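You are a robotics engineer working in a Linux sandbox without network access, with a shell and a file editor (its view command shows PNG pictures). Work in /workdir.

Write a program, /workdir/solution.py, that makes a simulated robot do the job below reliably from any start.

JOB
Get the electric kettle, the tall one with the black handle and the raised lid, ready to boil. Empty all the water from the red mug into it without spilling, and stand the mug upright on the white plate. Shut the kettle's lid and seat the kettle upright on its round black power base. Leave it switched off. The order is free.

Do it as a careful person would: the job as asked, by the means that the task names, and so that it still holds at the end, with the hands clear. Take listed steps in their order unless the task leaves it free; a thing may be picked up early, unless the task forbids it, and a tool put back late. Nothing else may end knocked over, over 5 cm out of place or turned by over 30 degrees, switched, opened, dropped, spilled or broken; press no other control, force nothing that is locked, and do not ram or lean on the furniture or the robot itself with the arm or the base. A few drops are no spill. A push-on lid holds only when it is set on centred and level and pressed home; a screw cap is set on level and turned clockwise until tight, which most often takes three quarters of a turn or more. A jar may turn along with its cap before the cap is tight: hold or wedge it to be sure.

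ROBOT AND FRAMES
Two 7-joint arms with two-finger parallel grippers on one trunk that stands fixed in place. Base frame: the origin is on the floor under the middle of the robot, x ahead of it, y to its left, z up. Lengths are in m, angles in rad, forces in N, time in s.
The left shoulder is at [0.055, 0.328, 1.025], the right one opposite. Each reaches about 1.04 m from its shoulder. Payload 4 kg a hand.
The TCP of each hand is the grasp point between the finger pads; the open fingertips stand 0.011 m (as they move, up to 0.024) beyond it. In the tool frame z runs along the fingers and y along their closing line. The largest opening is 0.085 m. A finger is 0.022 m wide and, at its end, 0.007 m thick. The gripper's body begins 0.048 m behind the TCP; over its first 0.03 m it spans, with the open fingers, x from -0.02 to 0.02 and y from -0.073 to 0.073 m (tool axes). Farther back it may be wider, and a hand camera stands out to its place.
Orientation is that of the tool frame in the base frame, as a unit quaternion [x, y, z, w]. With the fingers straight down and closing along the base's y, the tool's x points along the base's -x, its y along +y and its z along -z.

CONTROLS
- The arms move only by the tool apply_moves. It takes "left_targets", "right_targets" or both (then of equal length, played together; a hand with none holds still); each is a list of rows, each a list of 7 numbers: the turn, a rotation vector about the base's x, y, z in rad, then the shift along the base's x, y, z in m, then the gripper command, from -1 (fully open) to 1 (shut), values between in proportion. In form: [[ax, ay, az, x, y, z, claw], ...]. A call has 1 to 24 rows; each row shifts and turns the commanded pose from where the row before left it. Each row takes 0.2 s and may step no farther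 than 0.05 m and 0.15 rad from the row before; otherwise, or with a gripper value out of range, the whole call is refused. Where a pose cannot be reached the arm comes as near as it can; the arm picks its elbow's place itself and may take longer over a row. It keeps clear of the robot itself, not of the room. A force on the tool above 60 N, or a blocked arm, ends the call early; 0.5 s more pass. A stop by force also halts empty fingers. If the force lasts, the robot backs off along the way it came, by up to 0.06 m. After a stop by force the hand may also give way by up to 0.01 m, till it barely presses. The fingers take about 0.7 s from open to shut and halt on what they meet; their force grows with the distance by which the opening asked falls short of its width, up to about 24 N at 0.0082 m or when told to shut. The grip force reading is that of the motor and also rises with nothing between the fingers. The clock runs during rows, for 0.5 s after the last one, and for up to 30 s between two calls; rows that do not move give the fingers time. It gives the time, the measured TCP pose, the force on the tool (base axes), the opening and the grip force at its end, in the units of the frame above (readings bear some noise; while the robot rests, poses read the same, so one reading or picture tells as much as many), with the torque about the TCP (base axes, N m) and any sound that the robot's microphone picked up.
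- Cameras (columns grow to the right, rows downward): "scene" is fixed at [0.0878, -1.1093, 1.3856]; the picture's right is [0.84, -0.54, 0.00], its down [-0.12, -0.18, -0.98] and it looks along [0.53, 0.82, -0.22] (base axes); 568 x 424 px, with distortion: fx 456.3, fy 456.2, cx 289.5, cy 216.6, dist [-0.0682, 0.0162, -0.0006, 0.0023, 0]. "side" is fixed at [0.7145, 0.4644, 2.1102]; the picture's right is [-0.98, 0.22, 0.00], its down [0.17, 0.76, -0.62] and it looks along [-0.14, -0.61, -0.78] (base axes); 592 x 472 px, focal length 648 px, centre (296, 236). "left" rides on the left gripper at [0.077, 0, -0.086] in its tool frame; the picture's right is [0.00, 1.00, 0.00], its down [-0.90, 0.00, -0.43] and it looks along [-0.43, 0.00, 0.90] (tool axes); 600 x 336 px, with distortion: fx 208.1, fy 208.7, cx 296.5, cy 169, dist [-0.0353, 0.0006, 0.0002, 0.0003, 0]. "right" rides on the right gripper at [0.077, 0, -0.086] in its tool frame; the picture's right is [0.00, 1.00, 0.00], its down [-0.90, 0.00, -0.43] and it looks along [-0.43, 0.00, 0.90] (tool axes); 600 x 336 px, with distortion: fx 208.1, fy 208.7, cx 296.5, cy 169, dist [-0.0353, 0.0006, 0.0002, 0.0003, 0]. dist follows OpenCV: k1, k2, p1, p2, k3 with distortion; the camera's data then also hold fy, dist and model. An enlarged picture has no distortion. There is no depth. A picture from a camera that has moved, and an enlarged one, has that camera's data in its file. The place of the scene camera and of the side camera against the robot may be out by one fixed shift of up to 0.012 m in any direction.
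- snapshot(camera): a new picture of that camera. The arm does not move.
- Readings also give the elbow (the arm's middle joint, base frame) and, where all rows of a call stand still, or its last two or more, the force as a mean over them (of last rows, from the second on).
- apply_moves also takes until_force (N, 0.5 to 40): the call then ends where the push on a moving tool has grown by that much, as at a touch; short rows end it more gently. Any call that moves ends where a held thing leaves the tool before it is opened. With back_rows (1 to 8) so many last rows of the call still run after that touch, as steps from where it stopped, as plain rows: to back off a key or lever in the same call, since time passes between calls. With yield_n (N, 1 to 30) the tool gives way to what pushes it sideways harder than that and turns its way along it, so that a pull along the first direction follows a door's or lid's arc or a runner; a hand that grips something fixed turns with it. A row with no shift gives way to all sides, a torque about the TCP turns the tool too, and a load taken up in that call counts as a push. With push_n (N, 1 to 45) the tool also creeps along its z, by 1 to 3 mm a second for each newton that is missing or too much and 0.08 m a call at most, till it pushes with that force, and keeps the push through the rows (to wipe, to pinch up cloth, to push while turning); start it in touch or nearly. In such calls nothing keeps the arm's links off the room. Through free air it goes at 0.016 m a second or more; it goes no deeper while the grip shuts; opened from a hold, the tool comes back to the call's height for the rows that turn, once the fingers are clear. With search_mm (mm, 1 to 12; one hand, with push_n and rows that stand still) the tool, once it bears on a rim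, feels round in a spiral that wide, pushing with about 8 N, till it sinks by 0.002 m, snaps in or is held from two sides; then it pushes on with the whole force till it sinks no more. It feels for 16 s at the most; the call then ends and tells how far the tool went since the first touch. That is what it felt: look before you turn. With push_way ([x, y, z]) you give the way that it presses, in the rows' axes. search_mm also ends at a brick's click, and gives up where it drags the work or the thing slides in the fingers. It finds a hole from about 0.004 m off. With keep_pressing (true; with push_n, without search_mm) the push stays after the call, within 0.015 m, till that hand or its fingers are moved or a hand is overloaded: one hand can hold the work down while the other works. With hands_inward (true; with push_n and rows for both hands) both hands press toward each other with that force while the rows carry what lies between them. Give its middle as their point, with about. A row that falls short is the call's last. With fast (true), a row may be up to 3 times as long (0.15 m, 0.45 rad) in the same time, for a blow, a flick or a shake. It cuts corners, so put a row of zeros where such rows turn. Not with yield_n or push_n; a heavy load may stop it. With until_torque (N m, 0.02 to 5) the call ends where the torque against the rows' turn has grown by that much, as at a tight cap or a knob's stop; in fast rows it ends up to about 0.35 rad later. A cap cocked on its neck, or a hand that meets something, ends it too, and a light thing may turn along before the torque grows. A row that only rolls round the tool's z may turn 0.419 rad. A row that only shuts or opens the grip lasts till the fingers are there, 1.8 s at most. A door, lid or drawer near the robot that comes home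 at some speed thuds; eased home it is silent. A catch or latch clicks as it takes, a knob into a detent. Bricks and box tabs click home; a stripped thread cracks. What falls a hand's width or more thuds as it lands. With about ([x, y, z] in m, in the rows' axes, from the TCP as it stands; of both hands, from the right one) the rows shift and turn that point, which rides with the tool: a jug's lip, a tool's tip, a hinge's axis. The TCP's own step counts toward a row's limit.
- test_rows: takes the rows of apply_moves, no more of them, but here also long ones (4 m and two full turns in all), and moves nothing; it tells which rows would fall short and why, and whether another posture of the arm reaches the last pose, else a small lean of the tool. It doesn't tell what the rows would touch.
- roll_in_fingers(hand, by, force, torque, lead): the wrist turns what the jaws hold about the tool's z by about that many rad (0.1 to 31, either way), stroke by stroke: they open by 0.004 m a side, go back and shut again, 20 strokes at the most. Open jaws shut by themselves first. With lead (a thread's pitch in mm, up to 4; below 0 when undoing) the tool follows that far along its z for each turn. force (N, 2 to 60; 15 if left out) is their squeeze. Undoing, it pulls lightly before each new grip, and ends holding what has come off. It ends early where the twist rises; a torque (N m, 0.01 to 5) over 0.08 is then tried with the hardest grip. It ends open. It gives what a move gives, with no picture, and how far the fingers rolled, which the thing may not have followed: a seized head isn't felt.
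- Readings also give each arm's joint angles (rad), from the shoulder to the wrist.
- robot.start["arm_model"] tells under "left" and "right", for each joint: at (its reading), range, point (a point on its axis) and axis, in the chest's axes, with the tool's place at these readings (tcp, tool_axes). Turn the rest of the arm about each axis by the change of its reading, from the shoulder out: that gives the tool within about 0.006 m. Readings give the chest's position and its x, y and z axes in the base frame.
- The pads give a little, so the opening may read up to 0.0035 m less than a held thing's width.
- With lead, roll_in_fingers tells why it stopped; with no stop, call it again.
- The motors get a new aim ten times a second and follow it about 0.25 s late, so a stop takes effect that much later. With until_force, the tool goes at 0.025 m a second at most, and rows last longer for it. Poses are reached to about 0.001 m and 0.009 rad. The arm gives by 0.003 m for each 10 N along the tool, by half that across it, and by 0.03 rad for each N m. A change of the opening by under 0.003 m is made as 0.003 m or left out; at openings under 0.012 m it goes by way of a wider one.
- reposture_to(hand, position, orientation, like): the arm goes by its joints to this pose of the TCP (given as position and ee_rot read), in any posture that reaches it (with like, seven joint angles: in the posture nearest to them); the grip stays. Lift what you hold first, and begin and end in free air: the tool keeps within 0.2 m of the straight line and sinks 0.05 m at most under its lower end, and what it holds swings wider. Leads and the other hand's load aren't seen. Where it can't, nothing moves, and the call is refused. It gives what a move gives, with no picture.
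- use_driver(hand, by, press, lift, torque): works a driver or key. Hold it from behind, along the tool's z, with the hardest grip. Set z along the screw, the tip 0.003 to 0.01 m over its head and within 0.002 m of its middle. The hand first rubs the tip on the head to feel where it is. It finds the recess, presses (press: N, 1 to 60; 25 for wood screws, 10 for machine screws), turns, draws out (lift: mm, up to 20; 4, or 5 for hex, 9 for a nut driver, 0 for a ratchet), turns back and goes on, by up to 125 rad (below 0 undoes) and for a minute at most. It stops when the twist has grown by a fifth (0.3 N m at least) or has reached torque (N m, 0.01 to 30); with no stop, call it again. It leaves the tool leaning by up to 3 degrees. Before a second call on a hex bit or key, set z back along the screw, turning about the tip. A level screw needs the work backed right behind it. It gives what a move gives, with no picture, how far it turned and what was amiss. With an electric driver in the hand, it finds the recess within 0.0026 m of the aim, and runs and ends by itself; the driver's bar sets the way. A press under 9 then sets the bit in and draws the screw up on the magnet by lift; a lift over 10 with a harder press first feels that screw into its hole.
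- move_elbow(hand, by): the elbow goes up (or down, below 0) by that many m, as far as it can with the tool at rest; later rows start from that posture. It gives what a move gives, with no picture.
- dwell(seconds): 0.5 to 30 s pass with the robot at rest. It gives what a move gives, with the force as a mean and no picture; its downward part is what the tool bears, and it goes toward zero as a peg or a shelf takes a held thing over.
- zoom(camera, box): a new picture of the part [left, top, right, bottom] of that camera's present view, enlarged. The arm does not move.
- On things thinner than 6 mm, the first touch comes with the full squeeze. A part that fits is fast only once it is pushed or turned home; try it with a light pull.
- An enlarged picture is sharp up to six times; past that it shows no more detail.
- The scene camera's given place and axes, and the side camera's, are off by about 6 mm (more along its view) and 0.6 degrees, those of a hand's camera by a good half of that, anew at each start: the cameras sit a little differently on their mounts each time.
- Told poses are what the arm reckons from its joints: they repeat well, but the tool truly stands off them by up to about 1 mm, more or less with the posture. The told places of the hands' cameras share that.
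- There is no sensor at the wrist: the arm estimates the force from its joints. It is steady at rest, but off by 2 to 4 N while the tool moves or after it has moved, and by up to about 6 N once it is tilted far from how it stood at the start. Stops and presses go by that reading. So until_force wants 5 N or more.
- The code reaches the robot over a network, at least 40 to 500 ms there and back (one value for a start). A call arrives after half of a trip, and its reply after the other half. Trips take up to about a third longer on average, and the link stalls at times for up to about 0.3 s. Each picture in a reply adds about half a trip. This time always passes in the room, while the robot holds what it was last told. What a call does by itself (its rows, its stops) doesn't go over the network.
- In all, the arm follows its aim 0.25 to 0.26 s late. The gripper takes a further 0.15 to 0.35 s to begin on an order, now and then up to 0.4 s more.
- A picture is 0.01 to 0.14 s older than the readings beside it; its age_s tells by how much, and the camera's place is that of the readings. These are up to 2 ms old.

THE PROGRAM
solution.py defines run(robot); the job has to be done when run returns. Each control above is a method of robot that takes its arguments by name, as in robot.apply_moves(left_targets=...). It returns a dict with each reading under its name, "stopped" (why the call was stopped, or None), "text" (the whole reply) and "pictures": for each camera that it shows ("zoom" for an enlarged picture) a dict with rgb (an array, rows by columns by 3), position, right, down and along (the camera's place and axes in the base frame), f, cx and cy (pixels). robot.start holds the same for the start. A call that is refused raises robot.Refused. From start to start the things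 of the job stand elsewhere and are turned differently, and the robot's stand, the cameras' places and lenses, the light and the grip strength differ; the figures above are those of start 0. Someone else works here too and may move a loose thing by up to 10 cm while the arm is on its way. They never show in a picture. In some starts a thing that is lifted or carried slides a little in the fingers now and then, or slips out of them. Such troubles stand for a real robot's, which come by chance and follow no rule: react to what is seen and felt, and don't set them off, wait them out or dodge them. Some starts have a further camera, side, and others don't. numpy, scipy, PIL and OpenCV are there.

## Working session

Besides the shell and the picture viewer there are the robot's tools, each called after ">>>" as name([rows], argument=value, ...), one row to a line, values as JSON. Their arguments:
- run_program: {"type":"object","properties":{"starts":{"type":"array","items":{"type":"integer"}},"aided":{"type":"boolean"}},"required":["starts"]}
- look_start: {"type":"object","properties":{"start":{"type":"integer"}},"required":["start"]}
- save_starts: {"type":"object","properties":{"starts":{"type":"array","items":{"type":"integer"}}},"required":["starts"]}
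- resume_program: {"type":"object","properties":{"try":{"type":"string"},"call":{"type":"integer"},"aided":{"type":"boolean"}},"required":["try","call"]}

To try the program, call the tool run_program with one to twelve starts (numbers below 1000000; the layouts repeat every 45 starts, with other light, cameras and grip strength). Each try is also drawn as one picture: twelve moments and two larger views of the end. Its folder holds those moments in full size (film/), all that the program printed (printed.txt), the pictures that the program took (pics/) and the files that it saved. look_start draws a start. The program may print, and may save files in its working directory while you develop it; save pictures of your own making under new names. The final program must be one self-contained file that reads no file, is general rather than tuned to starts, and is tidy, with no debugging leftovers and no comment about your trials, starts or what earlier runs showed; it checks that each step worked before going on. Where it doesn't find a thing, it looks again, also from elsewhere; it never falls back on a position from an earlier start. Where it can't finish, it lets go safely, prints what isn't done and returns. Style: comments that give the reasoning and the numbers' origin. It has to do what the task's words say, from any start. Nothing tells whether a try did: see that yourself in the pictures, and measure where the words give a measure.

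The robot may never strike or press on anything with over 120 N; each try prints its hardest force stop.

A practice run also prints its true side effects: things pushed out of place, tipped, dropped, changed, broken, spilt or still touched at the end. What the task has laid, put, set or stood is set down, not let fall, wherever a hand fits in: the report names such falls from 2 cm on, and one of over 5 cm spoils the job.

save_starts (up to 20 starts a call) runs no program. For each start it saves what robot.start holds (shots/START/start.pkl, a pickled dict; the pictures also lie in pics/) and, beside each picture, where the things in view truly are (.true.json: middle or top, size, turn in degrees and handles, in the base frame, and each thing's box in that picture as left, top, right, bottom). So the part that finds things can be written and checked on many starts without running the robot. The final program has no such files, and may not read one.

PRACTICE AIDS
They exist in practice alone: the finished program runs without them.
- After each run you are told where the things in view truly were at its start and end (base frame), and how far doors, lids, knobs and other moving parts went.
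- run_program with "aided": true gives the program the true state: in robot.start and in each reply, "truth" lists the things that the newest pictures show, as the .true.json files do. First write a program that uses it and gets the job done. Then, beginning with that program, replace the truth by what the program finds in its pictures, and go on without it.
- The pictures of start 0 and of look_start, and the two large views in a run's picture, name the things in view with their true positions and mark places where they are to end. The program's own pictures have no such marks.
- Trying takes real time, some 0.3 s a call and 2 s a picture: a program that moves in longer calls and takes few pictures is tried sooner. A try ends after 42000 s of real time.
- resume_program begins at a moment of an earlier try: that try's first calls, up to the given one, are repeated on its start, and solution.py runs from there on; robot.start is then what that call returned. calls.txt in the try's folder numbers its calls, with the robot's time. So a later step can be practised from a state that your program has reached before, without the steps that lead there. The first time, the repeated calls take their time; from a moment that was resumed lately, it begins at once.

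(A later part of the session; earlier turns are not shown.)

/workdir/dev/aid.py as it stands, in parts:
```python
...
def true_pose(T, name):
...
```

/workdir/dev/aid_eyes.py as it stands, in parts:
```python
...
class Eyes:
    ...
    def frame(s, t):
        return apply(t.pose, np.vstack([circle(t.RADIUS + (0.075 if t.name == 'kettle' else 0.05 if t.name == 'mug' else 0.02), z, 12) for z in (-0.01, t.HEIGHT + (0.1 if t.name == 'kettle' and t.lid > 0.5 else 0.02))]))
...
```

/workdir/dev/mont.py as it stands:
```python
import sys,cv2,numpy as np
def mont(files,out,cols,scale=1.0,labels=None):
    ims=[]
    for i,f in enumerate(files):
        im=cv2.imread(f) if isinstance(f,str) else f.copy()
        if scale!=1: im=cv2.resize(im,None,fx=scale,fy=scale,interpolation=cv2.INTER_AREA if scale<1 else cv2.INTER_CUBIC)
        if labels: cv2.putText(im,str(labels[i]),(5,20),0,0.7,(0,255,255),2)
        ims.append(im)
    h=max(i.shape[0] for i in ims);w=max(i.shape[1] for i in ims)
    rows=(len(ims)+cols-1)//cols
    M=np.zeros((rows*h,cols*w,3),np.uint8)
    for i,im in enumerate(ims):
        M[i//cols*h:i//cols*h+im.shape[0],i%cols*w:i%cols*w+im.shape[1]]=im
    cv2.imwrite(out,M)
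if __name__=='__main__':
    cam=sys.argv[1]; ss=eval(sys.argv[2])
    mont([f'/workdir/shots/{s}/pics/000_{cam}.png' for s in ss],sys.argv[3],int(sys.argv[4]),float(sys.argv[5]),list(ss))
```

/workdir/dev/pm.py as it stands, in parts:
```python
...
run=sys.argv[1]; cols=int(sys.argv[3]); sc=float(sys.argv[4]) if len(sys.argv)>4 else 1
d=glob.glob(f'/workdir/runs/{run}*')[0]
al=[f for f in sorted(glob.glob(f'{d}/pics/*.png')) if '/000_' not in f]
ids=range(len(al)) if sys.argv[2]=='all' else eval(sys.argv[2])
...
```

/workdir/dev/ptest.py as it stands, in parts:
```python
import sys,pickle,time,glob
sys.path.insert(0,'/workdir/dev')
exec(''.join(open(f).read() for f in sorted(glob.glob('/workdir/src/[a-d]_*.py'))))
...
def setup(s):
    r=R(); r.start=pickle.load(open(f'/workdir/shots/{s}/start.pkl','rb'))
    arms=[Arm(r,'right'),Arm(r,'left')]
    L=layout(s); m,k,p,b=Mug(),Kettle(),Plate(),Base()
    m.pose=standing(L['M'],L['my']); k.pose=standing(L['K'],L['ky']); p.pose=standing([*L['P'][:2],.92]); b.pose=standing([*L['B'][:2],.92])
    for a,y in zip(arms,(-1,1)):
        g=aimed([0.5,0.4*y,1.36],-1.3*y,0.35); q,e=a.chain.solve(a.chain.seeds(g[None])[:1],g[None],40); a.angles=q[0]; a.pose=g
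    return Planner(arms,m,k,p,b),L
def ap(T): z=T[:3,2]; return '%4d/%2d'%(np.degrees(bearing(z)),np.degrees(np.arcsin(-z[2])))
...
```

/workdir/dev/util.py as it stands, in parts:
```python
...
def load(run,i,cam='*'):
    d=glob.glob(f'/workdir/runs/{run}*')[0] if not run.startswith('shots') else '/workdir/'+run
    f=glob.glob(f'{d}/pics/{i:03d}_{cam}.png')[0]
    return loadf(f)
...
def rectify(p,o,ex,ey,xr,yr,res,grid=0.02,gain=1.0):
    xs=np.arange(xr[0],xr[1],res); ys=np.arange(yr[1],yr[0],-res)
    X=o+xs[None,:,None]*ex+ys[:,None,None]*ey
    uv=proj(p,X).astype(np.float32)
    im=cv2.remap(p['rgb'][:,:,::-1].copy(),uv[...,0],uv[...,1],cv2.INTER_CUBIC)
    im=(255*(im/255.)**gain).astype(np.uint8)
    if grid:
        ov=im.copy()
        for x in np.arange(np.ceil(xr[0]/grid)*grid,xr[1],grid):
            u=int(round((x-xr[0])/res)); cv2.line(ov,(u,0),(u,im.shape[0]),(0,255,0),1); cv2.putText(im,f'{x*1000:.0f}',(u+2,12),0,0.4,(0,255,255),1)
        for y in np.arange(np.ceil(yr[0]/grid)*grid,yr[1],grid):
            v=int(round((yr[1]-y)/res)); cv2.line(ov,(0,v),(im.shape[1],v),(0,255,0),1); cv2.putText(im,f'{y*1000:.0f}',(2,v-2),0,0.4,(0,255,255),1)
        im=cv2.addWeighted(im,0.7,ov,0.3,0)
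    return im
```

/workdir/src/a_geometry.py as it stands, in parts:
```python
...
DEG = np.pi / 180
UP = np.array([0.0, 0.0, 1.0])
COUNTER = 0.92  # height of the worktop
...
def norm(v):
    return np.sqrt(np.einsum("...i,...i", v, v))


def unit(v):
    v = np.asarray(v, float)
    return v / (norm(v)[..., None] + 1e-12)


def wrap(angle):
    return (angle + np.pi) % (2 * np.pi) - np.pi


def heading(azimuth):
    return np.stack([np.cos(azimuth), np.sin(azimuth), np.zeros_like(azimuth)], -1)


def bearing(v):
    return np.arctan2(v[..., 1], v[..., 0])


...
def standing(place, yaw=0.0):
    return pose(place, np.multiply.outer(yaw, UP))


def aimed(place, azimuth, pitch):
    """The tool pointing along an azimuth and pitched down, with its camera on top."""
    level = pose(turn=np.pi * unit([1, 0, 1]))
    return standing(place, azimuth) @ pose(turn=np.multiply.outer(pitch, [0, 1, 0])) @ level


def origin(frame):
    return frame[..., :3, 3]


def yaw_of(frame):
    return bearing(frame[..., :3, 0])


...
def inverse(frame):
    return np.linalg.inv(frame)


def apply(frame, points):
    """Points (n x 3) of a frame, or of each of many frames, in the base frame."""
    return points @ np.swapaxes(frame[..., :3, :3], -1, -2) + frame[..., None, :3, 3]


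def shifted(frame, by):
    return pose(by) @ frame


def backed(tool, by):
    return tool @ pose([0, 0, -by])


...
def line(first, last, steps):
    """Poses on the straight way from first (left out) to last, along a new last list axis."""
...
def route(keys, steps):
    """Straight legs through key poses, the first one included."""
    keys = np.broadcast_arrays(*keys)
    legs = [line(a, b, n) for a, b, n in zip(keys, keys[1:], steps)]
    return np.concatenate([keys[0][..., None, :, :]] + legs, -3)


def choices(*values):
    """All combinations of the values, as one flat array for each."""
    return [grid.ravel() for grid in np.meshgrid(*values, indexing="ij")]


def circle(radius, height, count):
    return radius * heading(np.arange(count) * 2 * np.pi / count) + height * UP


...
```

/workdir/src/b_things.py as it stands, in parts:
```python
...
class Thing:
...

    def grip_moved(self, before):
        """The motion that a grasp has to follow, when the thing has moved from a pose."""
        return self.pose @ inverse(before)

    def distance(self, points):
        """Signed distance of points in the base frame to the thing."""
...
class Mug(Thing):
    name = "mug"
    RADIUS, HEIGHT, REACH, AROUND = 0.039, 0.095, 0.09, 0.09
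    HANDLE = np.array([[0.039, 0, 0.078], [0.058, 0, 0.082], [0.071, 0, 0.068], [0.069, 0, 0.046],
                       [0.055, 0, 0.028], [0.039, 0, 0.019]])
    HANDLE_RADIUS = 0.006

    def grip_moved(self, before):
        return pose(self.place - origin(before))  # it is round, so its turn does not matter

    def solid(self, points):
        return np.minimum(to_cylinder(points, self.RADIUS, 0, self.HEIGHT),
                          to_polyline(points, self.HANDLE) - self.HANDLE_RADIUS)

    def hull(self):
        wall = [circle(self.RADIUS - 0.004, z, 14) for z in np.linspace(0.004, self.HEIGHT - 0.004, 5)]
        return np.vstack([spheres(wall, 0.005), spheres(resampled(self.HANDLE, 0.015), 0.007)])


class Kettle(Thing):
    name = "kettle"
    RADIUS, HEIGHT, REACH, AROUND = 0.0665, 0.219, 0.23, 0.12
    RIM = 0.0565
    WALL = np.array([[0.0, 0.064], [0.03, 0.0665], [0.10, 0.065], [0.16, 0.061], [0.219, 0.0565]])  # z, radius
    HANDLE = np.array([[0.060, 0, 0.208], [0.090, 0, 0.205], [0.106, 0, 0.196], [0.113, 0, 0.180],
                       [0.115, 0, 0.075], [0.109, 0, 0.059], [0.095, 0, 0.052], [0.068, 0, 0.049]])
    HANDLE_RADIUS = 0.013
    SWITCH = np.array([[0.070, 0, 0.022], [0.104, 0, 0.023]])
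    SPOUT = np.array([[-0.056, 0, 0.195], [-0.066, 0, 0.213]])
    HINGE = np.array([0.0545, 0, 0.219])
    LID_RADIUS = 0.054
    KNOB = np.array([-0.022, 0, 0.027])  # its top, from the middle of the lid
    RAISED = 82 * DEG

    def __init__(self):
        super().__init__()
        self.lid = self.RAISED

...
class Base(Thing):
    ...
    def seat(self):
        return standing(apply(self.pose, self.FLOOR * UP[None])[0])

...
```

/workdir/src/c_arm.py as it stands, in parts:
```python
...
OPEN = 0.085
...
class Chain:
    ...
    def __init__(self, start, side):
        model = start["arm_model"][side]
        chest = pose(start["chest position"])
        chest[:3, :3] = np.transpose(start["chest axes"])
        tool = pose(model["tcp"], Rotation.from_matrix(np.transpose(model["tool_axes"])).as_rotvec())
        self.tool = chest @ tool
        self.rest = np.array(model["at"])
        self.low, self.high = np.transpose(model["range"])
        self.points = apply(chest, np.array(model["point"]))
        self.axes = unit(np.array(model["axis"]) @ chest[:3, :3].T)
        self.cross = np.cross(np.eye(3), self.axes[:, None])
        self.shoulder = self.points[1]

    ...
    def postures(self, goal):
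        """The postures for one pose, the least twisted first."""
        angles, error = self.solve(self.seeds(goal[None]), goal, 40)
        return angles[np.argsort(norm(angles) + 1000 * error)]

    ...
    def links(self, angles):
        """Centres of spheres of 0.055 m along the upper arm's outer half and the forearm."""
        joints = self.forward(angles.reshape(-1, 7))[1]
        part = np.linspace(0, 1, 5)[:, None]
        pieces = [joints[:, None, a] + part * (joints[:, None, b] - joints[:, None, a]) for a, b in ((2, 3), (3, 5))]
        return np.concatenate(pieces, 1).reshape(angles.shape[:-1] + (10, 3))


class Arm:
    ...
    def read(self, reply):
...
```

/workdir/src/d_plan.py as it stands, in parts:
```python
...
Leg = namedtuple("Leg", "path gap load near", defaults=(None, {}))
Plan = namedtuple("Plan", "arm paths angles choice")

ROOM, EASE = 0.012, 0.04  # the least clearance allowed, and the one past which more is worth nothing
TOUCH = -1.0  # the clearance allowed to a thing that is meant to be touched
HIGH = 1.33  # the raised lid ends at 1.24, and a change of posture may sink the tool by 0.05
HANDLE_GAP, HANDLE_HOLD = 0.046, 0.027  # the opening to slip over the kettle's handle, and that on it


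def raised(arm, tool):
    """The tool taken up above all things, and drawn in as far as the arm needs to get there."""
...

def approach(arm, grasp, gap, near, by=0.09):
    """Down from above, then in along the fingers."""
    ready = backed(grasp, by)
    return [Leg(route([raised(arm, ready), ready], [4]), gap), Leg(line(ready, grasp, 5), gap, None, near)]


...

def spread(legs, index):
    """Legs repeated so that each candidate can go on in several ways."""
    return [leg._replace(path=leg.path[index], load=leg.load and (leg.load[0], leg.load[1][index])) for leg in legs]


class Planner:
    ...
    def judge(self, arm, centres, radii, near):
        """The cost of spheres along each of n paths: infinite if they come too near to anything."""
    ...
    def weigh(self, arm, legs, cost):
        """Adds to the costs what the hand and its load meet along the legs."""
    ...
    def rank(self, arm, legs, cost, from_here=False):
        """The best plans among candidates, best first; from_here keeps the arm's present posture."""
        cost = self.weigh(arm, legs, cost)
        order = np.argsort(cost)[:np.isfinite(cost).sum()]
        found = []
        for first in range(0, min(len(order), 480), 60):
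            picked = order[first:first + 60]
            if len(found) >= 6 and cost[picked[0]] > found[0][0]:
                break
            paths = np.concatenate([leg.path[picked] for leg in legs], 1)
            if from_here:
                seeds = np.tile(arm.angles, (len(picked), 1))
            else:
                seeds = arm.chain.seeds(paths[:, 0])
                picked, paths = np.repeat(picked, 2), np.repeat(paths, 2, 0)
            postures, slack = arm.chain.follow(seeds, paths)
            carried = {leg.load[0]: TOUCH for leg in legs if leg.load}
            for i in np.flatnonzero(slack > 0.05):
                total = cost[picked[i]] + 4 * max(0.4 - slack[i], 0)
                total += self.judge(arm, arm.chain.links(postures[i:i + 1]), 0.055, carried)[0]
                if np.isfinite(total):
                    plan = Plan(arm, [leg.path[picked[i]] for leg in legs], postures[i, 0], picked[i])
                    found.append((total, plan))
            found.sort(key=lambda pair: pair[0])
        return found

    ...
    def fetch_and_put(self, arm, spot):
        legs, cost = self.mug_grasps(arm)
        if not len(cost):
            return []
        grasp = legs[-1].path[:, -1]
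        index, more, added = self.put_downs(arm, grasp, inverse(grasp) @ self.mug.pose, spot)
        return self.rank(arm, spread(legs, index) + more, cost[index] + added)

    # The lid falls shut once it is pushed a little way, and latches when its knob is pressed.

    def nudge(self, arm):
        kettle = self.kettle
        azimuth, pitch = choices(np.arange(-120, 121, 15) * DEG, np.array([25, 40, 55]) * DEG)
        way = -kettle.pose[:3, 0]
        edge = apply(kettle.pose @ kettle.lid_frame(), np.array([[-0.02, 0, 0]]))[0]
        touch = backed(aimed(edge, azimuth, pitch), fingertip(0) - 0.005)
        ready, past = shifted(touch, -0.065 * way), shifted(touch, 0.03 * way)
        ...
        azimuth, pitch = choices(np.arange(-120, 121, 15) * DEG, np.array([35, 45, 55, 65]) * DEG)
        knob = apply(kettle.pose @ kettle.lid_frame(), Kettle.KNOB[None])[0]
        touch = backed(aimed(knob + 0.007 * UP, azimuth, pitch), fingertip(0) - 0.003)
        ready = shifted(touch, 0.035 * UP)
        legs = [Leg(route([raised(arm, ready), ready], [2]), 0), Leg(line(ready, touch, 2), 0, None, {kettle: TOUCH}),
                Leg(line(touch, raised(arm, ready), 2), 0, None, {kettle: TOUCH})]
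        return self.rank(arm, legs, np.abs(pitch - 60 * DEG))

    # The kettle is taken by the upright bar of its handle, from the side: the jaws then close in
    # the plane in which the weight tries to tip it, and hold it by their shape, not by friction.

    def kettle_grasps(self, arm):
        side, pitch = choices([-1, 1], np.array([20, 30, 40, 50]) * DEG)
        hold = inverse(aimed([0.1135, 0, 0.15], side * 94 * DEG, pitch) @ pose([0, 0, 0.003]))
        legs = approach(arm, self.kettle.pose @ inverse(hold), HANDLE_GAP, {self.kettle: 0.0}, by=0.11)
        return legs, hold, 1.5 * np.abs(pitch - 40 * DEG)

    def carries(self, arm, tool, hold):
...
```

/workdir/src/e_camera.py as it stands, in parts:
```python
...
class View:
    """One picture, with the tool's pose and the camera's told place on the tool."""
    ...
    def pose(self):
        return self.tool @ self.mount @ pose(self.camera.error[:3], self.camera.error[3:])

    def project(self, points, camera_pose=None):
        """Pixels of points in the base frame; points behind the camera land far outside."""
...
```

View /workdir/v/a.png

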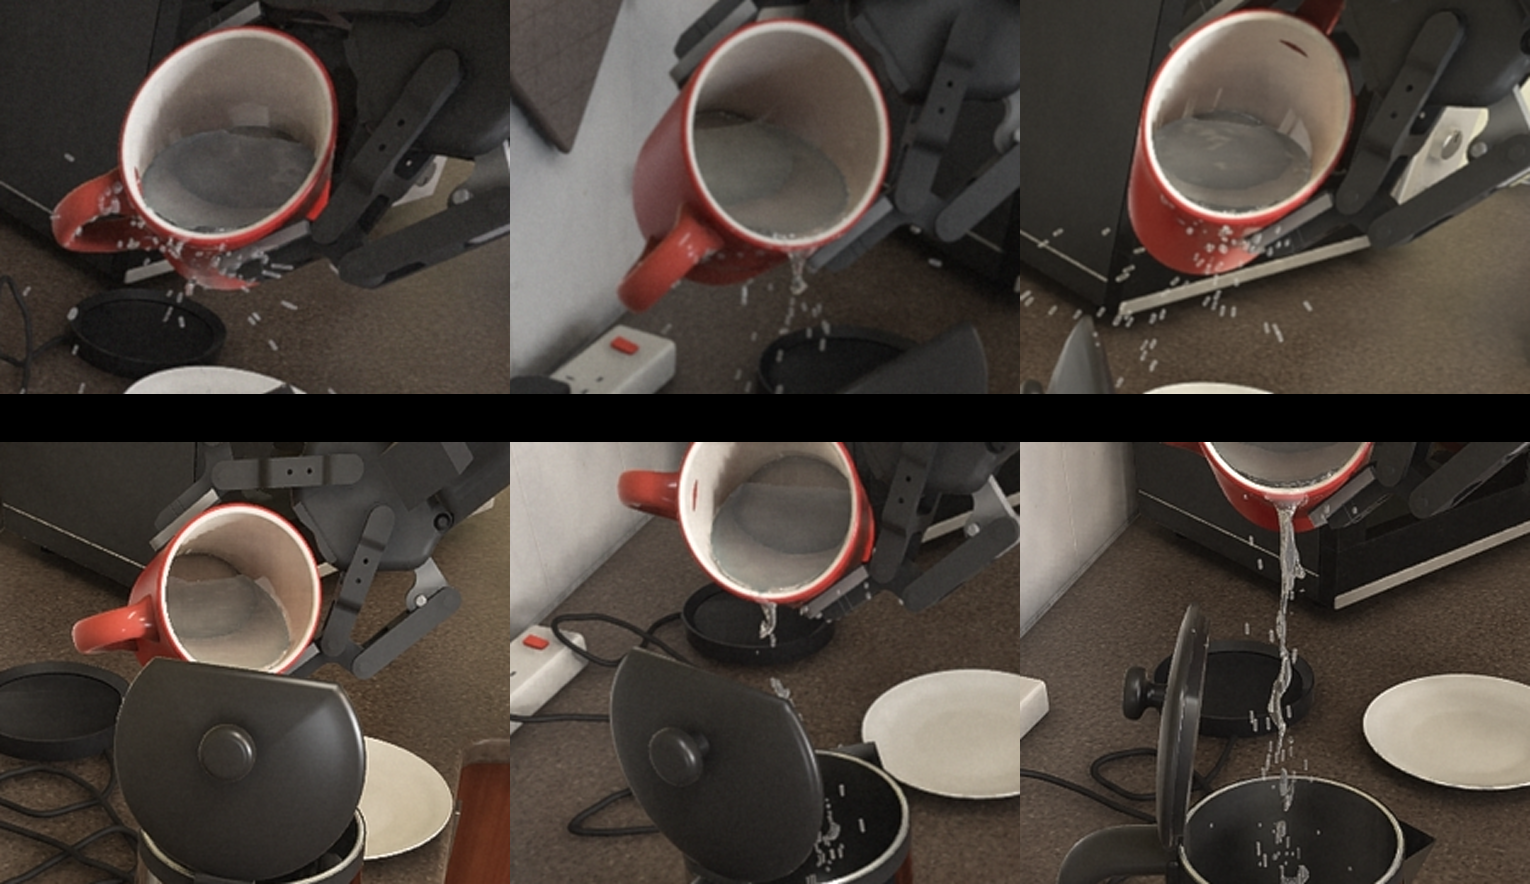

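```bash
cd /workdir
cat > dev/data.py <<'E'
import sys,glob,pickle,json,os
sys.path.insert(0,'/workdir/dev')
exec(''.join(open(f).read() for f in sorted(glob.glob('/workdir/src/[a-g]_*.py')))+open('/workdir/dev/aid.py').read())
from mont import mont
class O: pass
def loadpic(f):
    p=json.load(open(f[:-4]+'.json')); p['rgb']=cv2.imread(f)[:,:,::-1].copy(); return p
def views(run):
    d=glob.glob(f'/workdir/runs/{run}')[0]; log=pickle.load(open(d+'/log.pkl','rb'))
    al=[f for f in sorted(glob.glob(f'{d}/pics/*.png')) if '/000_' not in f]
    cams={}
    for side in ('left','right'):
        c=O(); c.arm=O(); c.arm.side=side; c.error=np.zeros(6); cams[side]=c
    out=[]
    for e,f in zip(log,al):
        c=cams[e['side']]; c.arm.pose=e['tool']; v=View(c,loadpic(f)); v.e=e; v.f=f; out.append(v)
    return out
def plane(v,frame,xr,zr,res,grid=0.01,gamma=0.7):
    xs=np.arange(*xr,res); zs=np.arange(zr[1],zr[0],-res)
    X=np.stack(np.broadcast_arrays(xs[None],0*xs[None],zs[:,None]),-1)
    uv=v.project(X@frame[:3,:3].T+origin(frame)).astype(np.float32)
    im=cv2.remap(v.rgb[:,:,::-1].copy(),uv[...,0],uv[...,1],cv2.INTER_CUBIC); im=(255*(im/255.)**gamma).astype(np.uint8); ov=im.copy()
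    for x in np.arange(np.ceil(xr[0]/grid)*grid,xr[1],grid):
        u=int(round((x-xr[0])/res)); cv2.line(ov,(u,0),(u,im.shape[0]),(0,255,0),1); cv2.putText(im,f'{x*1000:.0f}',(u+2,12),0,0.4,(0,255,255),1)
    for z in np.arange(np.ceil(zr[0]/grid)*grid,zr[1],grid):
        w=int(round((zr[1]-z)/res)); cv2.line(ov,(0,w),(im.shape[1],w),(0,255,0),1); cv2.putText(im,f'{z*1000:.0f}',(2,w-2),0,0.4,(0,255,255),1)
    return cv2.addWeighted(im,0.75,ov,0.25,0)
E
python3 - <<'E'
import sys; sys.path.insert(0,'/workdir/dev')
from data import *
c=[]
for run in ('015_start0','018_start1','018_start2','018_start3','018_start4'):
    for v in views(run):
        if 'mug' in v.e['what'] and v.e['T']['mug']['tilt']<2:
            T=true_pose(v.e['T'],'mug'); d=origin(v.pose)-origin(T)-0.05*UP
            c.append((abs(unit(d)@T[:3,1]),v.focal[0]/norm(d),v,T))
c.sort(key=lambda a:-a[0]); print([(round(a[0],2),int(a[1]),a[2].f[-32:]) for a in c[:6]])
mont([plane(a[2],a[3],(-0.05,0.09),(-0.01,0.11),0.0002) for a in (c[0],c[2])],'v/a.png',2)
E
```

```text
[(np.float64(0.88), 1375, 'uns/018_start2/pics/098_zoom.png'), (np.float64(0.88), 1385, 'uns/018_start2/pics/080_zoom.png'), (np.float64(0.75), 1432, 'uns/018_start3/pics/069_zoom.png'), (np.float64(0.75), 1456, 'uns/018_start1/pics/066_zoom.png'), (np.float64(0.75), 1456, 'uns/018_start1/pics/044_zoom.png'), (np.float64(0.75), 1456, 'uns/018_start1/pics/049_zoom.png')]
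```

View /workdir/v/a.png

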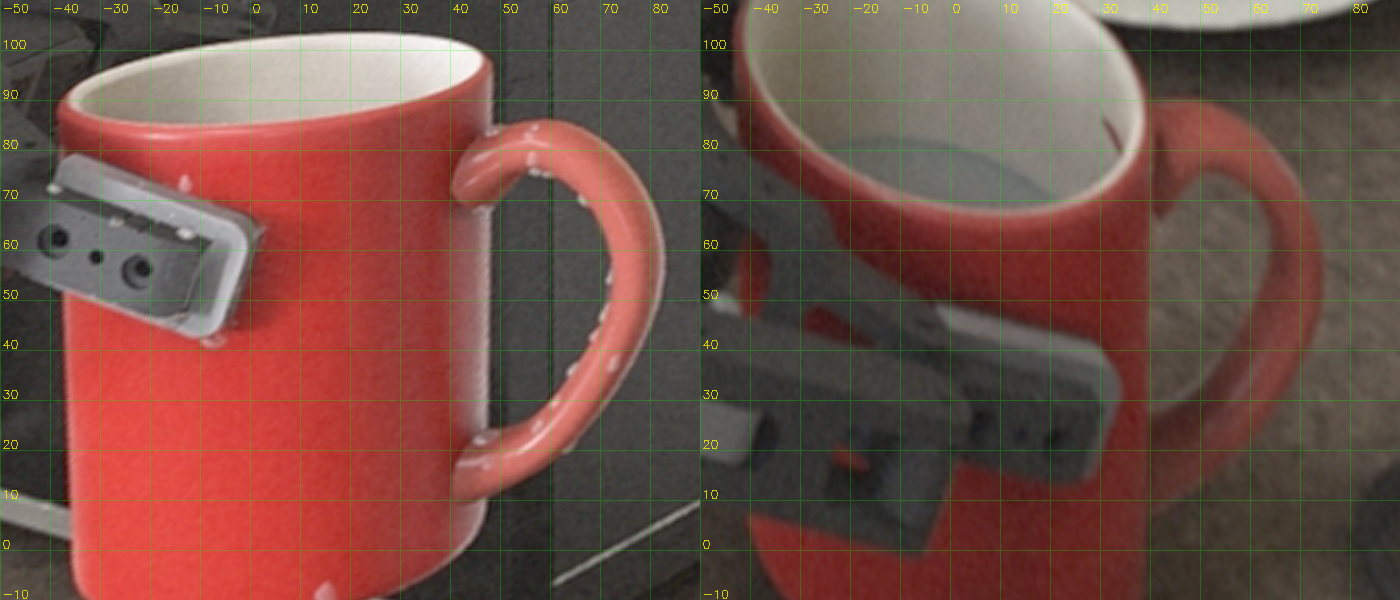

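```bash
cd /workdir && python3 - <<'E'
p='/workdir/src/b_things.py'; s=open(p).read()
a=s.index("    HANDLE = np.array([[0.039"); b=s.index("    def grip_moved(self, before):\n        return pose(")
s=s[:a]+'''    HANDLE = np.array([[0.038, 0, 0.074], [0.046, 0, 0.0805], [0.054, 0, 0.082], [0.063, 0, 0.0775],
                       [0.0695, 0, 0.069], [0.073, 0, 0.058], [0.071, 0, 0.046], [0.065, 0, 0.035],
                       [0.057, 0, 0.025], [0.048, 0, 0.019], [0.038, 0, 0.016]])
    HANDLE_RADIUS = 0.0045

'''+s[b:]
s=s.replace('''    def grip_moved(self, before):
        return pose(self.place - origin(before))  # it is round, so its turn does not matter

''','')
s=s.replace('''    def grip_moved(self, before):
        """The motion that a grasp has to follow, when the thing has moved from a pose."""
        return self.pose @ inverse(before)

''','')
open(p,'w').write(s)

p='/workdir/src/c_arm.py'; s=open(p).read()
s=s.replace('''        self.low, self.high = np.transpose(model["range"])
''','''        # The robot drops its elbow rather than turn a joint on past 2.8 rad.
        self.low, self.high = np.clip(np.transpose(model["range"]), -2.8, 2.8)
''')
open(p,'w').write(s)

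p='/workdir/src/d_plan.py'; s=open(p).read()
s=s.replace('''Plan = namedtuple("Plan", "arm paths angles choice")
''','''Plan = namedtuple("Plan", "cost arm paths angles gap")
# Ways to hold a thing: its n poses in the tool frame with their costs, and the openings before and on it.
Grasps = namedtuple("Grasps", "thing holds costs gap width")
''')
s=s.replace('''HANDLE_GAP, HANDLE_HOLD = 0.046, 0.027  # the opening to slip over the kettle's handle, and that on it
''','')
a=s.index("def approach("); b=s.index("def spread(")
s=s[:a]+'''def approach(arm, grasps):
    """Down from above, then in along the fingers."""
    grasp = grasps.thing.pose @ inverse(grasps.holds)
    ready = backed(grasp, BACK)
    return [Leg(route([raised(arm, ready), ready], [4]), grasps.gap),
            Leg(line(ready, grasp, 8), grasps.gap, None, {grasps.thing: -0.001})]


def retreat(arm, grasp, gap, thing):
    ready = backed(grasp, BACK)
    return [Leg(route([grasp, ready, raised(arm, ready)], [4, 4])[:, 1:], gap, None, {thing: TOUCH})]


'''+s[b:]
s=s.replace("HIGH = 1.33 ","BACK = 0.1  # from this far back the hand goes in for a grasp\nHIGH = 1.33 ")
s=s.replace("cost[picked[0]] > found[0][0]","cost[picked[0]] > found[0].cost")
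a=s.index("                total += self.judge(arm, arm.chain.links"); b=s.index("    # The lid falls shut")
s=s[:a]+'''                links = arm.chain.links(postures[i:i + 1])
                # An elbow that hangs out to the side sweeps over what stands beside the robot.
                total += self.judge(arm, links, 0.055, carried)[0] + 20 * max(1.33 - links[..., 4, 2].min(), 0)
                if np.isfinite(total):
                    found.append(Plan(total, arm, [leg.path[picked[i]] for leg in legs], postures[i, 0], legs[0].gap))
            found.sort(key=lambda plan: plan.cost)
        return found

    def fetch(self, arm, grasps, uses):
        """Plans that take a thing and go on with one of the moves that uses(arm, tool, hold) offers."""
        legs = approach(arm, grasps)
        keep = np.flatnonzero(np.isfinite(self.weigh(arm, legs, grasps.costs)))
        if not len(keep):
            return []
        index, more, added = uses(arm, legs[-1].path[keep, -1], grasps.holds[keep])
        return self.rank(arm, spread(legs, keep[index]) + more, grasps.costs[keep[index]] + added)

    def go_on(self, arm, uses):
        """The same for a thing that is held already."""
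        return self.rank(arm, *uses(arm, arm.pose[None], arm.hold[None])[1:], from_here=True)

    # Both vessels are taken by the upright part of the handle, from the side, with one finger
    # through the loop. The jaws then close in the plane in which the weight tries to tip them and
    # hold by their shape, and the hand stays far from the water. It comes in a little from the
    # outside, which keeps its knuckle off the wall.

    def by_handle(self, thing):
        side, pitch = choices([-1, 1], np.array(thing.PITCHES) * DEG)
        tool = backed(aimed(thing.GRIP, side * thing.SKEW, pitch), thing.SHORT)
        return Grasps(thing, inverse(tool), 1.5 * np.abs(pitch - thing.PITCHES[0] * DEG), thing.GAP, thing.WIDTH)

    def by_body(self):
        """Across the mug's top from any side but those where a finger would meet the handle."""
        azimuth, pitch = choices(np.r_[-50:51:10, 130:231:10] * DEG, np.array([35, 55, 70]) * DEG)
        tool = backed(aimed([0, 0, Mug.HEIGHT - 0.02], azimuth, pitch), 0.002)
        costs = np.abs(np.sin(azimuth)) + 0.5 * np.abs(pitch - 55 * DEG)
        return Grasps(self.mug, inverse(tool), costs, OPEN, 2 * Mug.RADIUS)

    def swivels(self, grasps, turns, costs):
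        """Turning a thing where it stands, by one of the given angles."""
        def uses(arm, tool, hold):
            index, pick = choices(np.arange(len(tool)), np.arange(len(turns)))
            turning = standing([0, 0, 0], np.outer(turns[pick], np.linspace(0, 1, 9)[1:]))
            path = grasps.thing.pose @ turning @ inverse(hold[index])[:, None]
            near = {self.base: TOUCH, self.plate: TOUCH}
            legs = [Leg(path, grasps.width, (grasps.thing, hold[index]), near)]
            return index, legs + retreat(arm, path[:, -1], grasps.gap, grasps.thing), costs[pick]
        return uses

    def pours(self, arm, tool, hold):
        """The mug goes up, to the kettle, and through the tilt, over the lip opposite its handle."""
        index, yaw, side, extra, detour = choices(
            np.arange(len(tool)), np.arange(-180, 180, 15) * DEG, np.array([0, -20, 20, -40, 40]) * DEG,
            [0, 0.015, 0.035], [0.05, 0.13])
        tool, hold = tool[index], hold[index]
        mug = tool @ hold
        way = -heading(yaw + side)
        tilts = np.linspace(0, 110 * DEG, 9)
        # The lip stays as low as the mug's wall allows over the kettle's rim, 0.04 m behind it, and
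        # short of the middle by the 0.012 m that the water flies on.
        height = 0.02 + np.maximum(np.minimum(Mug.HEIGHT * np.cos(tilts), 0.048 / np.tan(tilts + 1e-6)), 0)
        mouth = apply(self.kettle.pose, Kettle.HEIGHT * UP[None])
        lip = (mouth - 0.012 * way + extra[:, None] * UP)[:, None] + height[:, None] * UP
        from_lip = standing(-Mug.RADIUS * way - Mug.HEIGHT * UP, yaw)
        tilting = pose(lip, np.cross(UP, way)[:, None] * tilts[:, None]) @ from_lip[:, None]
        beside = shifted(tilting[:, 0], -detour[:, None] * way)
        lifted = standing(origin(mug) * [1, 1, 0] + origin(beside) * UP, yaw_of(mug))
        grip, load = inverse(hold)[:, None], (self.mug, hold)
        legs = [Leg(route([mug, lifted], [4]) @ grip, Mug.WIDTH, load, {self.plate: TOUCH, self.kettle: 0.005}),
                Leg(route([lifted, beside, tilting[:, 0]], [7, 2])[:, 1:] @ grip, Mug.WIDTH, load),
                Leg(tilting[:, 1:] @ grip, Mug.WIDTH, load, {self.kettle: 0.009})]
        return index, legs, 40 * extra + 0.2 * np.abs(wrap(yaw - yaw_of(mug))) + 1.2 * np.abs(side) + detour

    def put_downs(self, spot):
        """The mug goes to a spot, and the hand away."""
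        def uses(arm, tool, hold):
            index, yaw = choices(np.arange(len(tool)), np.arange(-180, 180, 10) * DEG)
            tool, hold = tool[index], hold[index]
            mug, down = tool @ hold, standing(spot, yaw)
            level = np.maximum(origin(mug)[:, 2:], spot[2] + 0.035) * UP
            lifted, over = (standing(origin(at) * [1, 1, 0] + level, yaw_of(at)) for at in (mug, down))
            grip, load = inverse(hold)[:, None], (self.mug, hold)
            near = {self.plate: TOUCH, self.kettle: 0.005}
            legs = [Leg(route([mug, lifted, over], [1, 8]) @ grip, Mug.WIDTH, load, near),
                    Leg(line(over, down, 4) @ grip, Mug.WIDTH, load, {self.plate: TOUCH})]
            # A handle that points at the power base would stand in the kettle's way.
            toward = np.maximum(np.cos(yaw - bearing(self.base.place - spot)), 0)
            cost = 0.2 * np.abs(wrap(yaw - yaw_of(mug))) + 0.3 * toward
            return index, legs + retreat(arm, down @ grip[:, 0], Mug.GAP, self.mug), cost
        return uses

    def carries(self, arm, tool, hold):
        """The kettle goes to its base, low over the worktop where there is room, and the hand away."""
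        index, yaw, bow, height = choices(
            np.arange(len(tool)), np.arange(-180, 180, 10) * DEG, [0, 0.06, 0.12, -0.1], [0.045, 0.135])
        tool, hold = tool[index], hold[index]
        kettle = tool @ hold
        seated = self.base.seat() @ standing([0, 0, 0], yaw)
        level = np.maximum(COUNTER + height, origin(seated)[:, 2] + 0.022)[:, None]
        lifted, over = (standing(origin(at) * [1, 1, 0] + level * UP, yaw_of(at)) for at in (kettle, seated))
        aside = np.cross(UP, unit(origin(over) - origin(lifted)))
        middle = shifted(line(lifted, over, 2)[:, 0], bow[:, None] * aside)
        grip, load = inverse(hold)[:, None], (self.kettle, hold)
        near = {self.base: TOUCH, self.plate: TOUCH}
        legs = [Leg(route([kettle, lifted], [1]) @ grip, Kettle.WIDTH, load, {**near, self.mug: 0.004}),
                Leg(route([lifted, middle, over], [6, 6])[:, 1:] @ grip, Kettle.WIDTH, load, {self.base: TOUCH}),
                Leg(line(over, seated, 1) @ grip, Kettle.WIDTH, load, near)]
        legs += retreat(arm, seated @ grip[:, 0], Kettle.GAP, self.kettle)
        return index, legs, 2 * np.abs(bow) + 20 * (height - 0.045) + 0.1 * np.abs(wrap(yaw - yaw_of(kettle)))

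'''+s[b:]
s=s[:s.index("\n    # The kettle is taken by the upright bar")]
open(p,'w').write(s)

p='/workdir/src/b_things.py'; s=open(p).read()
s=s.replace('''    HANDLE_RADIUS = 0.0045
''','''    HANDLE_RADIUS = 0.0045
    GRIP, SKEW, SHORT, PITCHES = np.array([0.0695, 0, 0.056]), 100 * DEG, 0.007, (20, 28)
    GAP, WIDTH = 0.024, 0.012
''')
s=s.replace('''    HANDLE_RADIUS = 0.013
''','''    HANDLE_RADIUS = 0.013
    GRIP, SKEW, SHORT, PITCHES = np.array([0.1135, 0, 0.15]), 94 * DEG, 0.003, (40, 30, 50, 20)
    GAP, WIDTH = 0.046, 0.026
''')
open(p,'w').write(s)
E
cat > dev/ptest2.py <<'E'
import sys; sys.path.insert(0,'/workdir/dev')
from ptest import *
for s in eval(sys.argv[1]):
    P,L=setup(s); r,l=P.arms; t=time.time(); out='%2d my%5d ky%5d'%(s,np.degrees(L['my']),np.degrees(L['ky']))
    g=P.by_handle(P.mug); ok=[len(P.rank(a,approach(a,g),g.costs)) for a in (r,l)]
    f=P.fetch(r,g,P.pours)
    def show(f):
        p=f[0]; H=inverse(p.paths[1][-1])@P.mug.pose; M=p.paths[4][-1]@H; lip=apply(M,circle(.039,.095,36))[:,2].min()-1.139
        return '%.2f h%.3f g %s p %s>%s'%(p.cost,lip,ap(p.paths[1][-1]),ap(p.paths[3][-1]),ap(p.paths[4][-1]))
    out+=' grasp %s | pour '%ok+(show(f) if f else 'NONE'.ljust(30))
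    if not f:
        res=[]
        for y in (100,-60):
            P.mug.pose=standing(L['M'],y*DEG); f=P.fetch(r,g,P.pours); res.append('%d: %s'%(y,show(f) if f else '-'))
        out+=str(res)
    print(out,'%.0fs'%(time.time()-t),flush=True)
E
export OMP_NUM_THREADS=1; (python3 dev/ptest2.py "range(0,22)" > v/p1.txt 2>&1 &  python3 dev/ptest2.py "range(22,45)" > v/p2.txt 2>&1; wait); cat v/p1.txt v/p2.txt
```

```text
 0 my  126 ky -170 grasp [0, 0] | pour NONE                          ['100: -', '-60: -'] 0s
 1 my -165 ky -167 grasp [4, 2] | pour 6.54 h0.055 g  -65/27 p   69/27>  30/ 0 1s
 2 my  -28 ky  153 grasp [2, 0] | pour 1.51 h0.035 g   71/27 p   69/27>  30/ 0 1s
 3 my  -20 ky  162 grasp [2, 0] | pour 2.99 h0.020 g   79/27 p   24/27>  34/-35 1s
 4 my  -84 ky   23 grasp [0, 0] | pour NONE                          ['100: -', '-60: 4.09 h0.020 g   39/27 p   -5/27> -44/ 0'] 1s
 5 my  -86 ky   80 grasp [0, 2] | pour NONE                          ['100: -', '-60: 1.19 h0.020 g   39/27 p   24/27> -14/ 0'] 1s
 6 my   -6 ky   20 grasp [2, 0] | pour 6.01 h0.020 g   93/27 p   -5/27> -44/ 0 1s
 7 my -141 ky   73 grasp [0, 2] | pour NONE                          ['100: -', '-60: 2.33 h0.020 g   39/27 p   39/27> -27/14'] 2s
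 8 my -138 ky    5 grasp [0, 0] | pour NONE                          ['100: -', '-60: 3.79 h0.020 g   39/27 p   -5/27> -72/14'] 1s
 9 my    3 ky -105 grasp [2, 0] | pour NONE                          ['100: -', '-60: -'] 1s
10 my   25 ky   14 grasp [0, 0] | pour NONE                          ['100: -', '-60: 6.52 h0.020 g   39/27 p  -35/27> -49/-17'] 1s
11 my -122 ky  113 grasp [0, 2] | pour NONE                          ['100: -', '-60: 2.60 h0.020 g   39/27 p   54/27>  15/ 0'] 1s
12 my   14 ky  159 grasp [0, 0] | pour NONE                          ['100: -', '-60: 2.70 h0.035 g   39/27 p   69/27>  30/ 0'] 1s
13 my  -95 ky  -94 grasp [0, 0] | pour NONE                          ['100: -', '-60: -'] 0s
14 my  147 ky  159 grasp [0, 0] | pour NONE                          ['100: -', '-60: 2.36 h0.035 g   39/27 p   54/27> -12/14'] 1s
15 my   90 ky  123 grasp [0, 0] | pour NONE                          ['100: -', '-60: 2.92 h0.020 g   39/27 p   54/27>  15/ 0'] 1s
16 my  108 ky  124 grasp [0, 2] | pour NONE                          ['100: -', '-60: 1.32 h0.020 g   39/27 p   54/27>  15/ 0'] 1s
17 my  -62 ky  140 grasp [2, 0] | pour 2.53 h0.035 g   37/27 p   39/27>   0/ 0 1s
18 my   49 ky    9 grasp [0, 0] | pour NONE                          ['100: -', '-60: 4.68 h0.020 g   39/27 p  -35/27> -49/-17'] 0s
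19 my   -5 ky  -45 grasp [2, 0] | pour NONE                          ['100: -', '-60: -'] 1s
20 my   70 ky   -7 grasp [2, 2] | pour 1.38 h0.020 g  -30/27 p   19/27>  59/ 0 1s
21 my  175 ky  -83 grasp [3, 2] | pour 4.75 h0.055 g   74/27 p   49/27>  64/-17 1s
22 my   78 ky   78 grasp [0, 0] | pour NONE                          ['100: -', '-60: 0.85 h0.020 g   39/27 p   24/27> -14/ 0'] 1s
23 my  129 ky -107 grasp [0, 0] | pour NONE                          ['100: -', '-60: -'] 0s
24 my  103 ky   29 grasp [0, 0] | pour NONE                          ['100: -', '-60: 2.46 h0.020 g   39/27 p   24/27> -42/14'] 1s
25 my   88 ky  -88 grasp [0, 0] | pour NONE                          ['100: -', '-60: -'] 0s
26 my   42 ky  -87 grasp [2, 2] | pour 3.13 h0.035 g  -58/27 p   19/27>  87/14 1s
27 my  102 ky  172 grasp [0, 0] | pour NONE                          ['100: -', '-60: 3.20 h0.035 g   39/27 p   69/27>  30/ 0'] 1s
28 my   20 ky   74 grasp [0, 0] | pour NONE                          ['100: -', '-60: 1.55 h0.020 g   39/27 p   24/27> -14/ 0'] 1s
29 my   65 ky  -16 grasp [2, 2] | pour 2.03 h0.020 g  -35/27 p   19/27>  59/ 0 1s
30 my  -99 ky  -10 grasp [2, 2] | pour NONE                          ['100: -', '-60: -'] 1s
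31 my  -14 ky  -96 grasp [2, 0] | pour NONE                          ['100: -', '-60: -'] 1s
32 my  -90 ky -174 grasp [0, 0] | pour NONE                          ['100: -', '-60: 5.28 h0.055 g   39/27 p   69/27>  30/ 0'] 1s
33 my   50 ky -173 grasp [2, 0] | pour NONE                          ['100: -', '-60: -'] 0s
34 my  -16 ky  138 grasp [2, 0] | pour 4.53 h0.020 g   83/27 p   54/27>  40/-17 0s
35 my   34 ky   88 grasp [0, 0] | pour NONE                          ['100: -', '-60: 1.69 h0.020 g   39/27 p   54/27>  15/ 0'] 1s
36 my  131 ky -119 grasp [2, 1] | pour NONE                          ['100: -', '-60: -'] 1s
37 my   94 ky   96 grasp [0, 0] | pour NONE                          ['100: -', '-60: 1.31 h0.020 g   39/27 p   54/27> -12/14'] 1s
38 my -174 ky -101 grasp [4, 2] | pour NONE                          ['100: -', '-60: -'] 1s
39 my  -90 ky  -90 grasp [0, 0] | pour NONE                          ['100: -', '-60: -'] 0s
40 my  -82 ky  -24 grasp [0, 2] | pour NONE                          ['100: 1.76 h0.020 g    0/27 p   19/27>  87/14', '-60: -'] 1s
41 my   19 ky -180 grasp [0, 0] | pour NONE                          ['100: -', '-60: -'] 1s
42 my -162 ky   39 grasp [3, 2] | pour 2.19 h0.020 g  -62/27 p  -20/27> -59/ 0 2s
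43 my    8 ky  166 grasp [0, 0] | pour NONE                          ['100: -', '-60: 2.44 h0.035 g   39/27 p   54/27> -12/14'] 1s
44 my  -90 ky   47 grasp [0, 0] | pour NONE                          ['100: -', '-60: 1.96 h0.020 g   39/27 p   24/27> -14/ 0'] 1s
```

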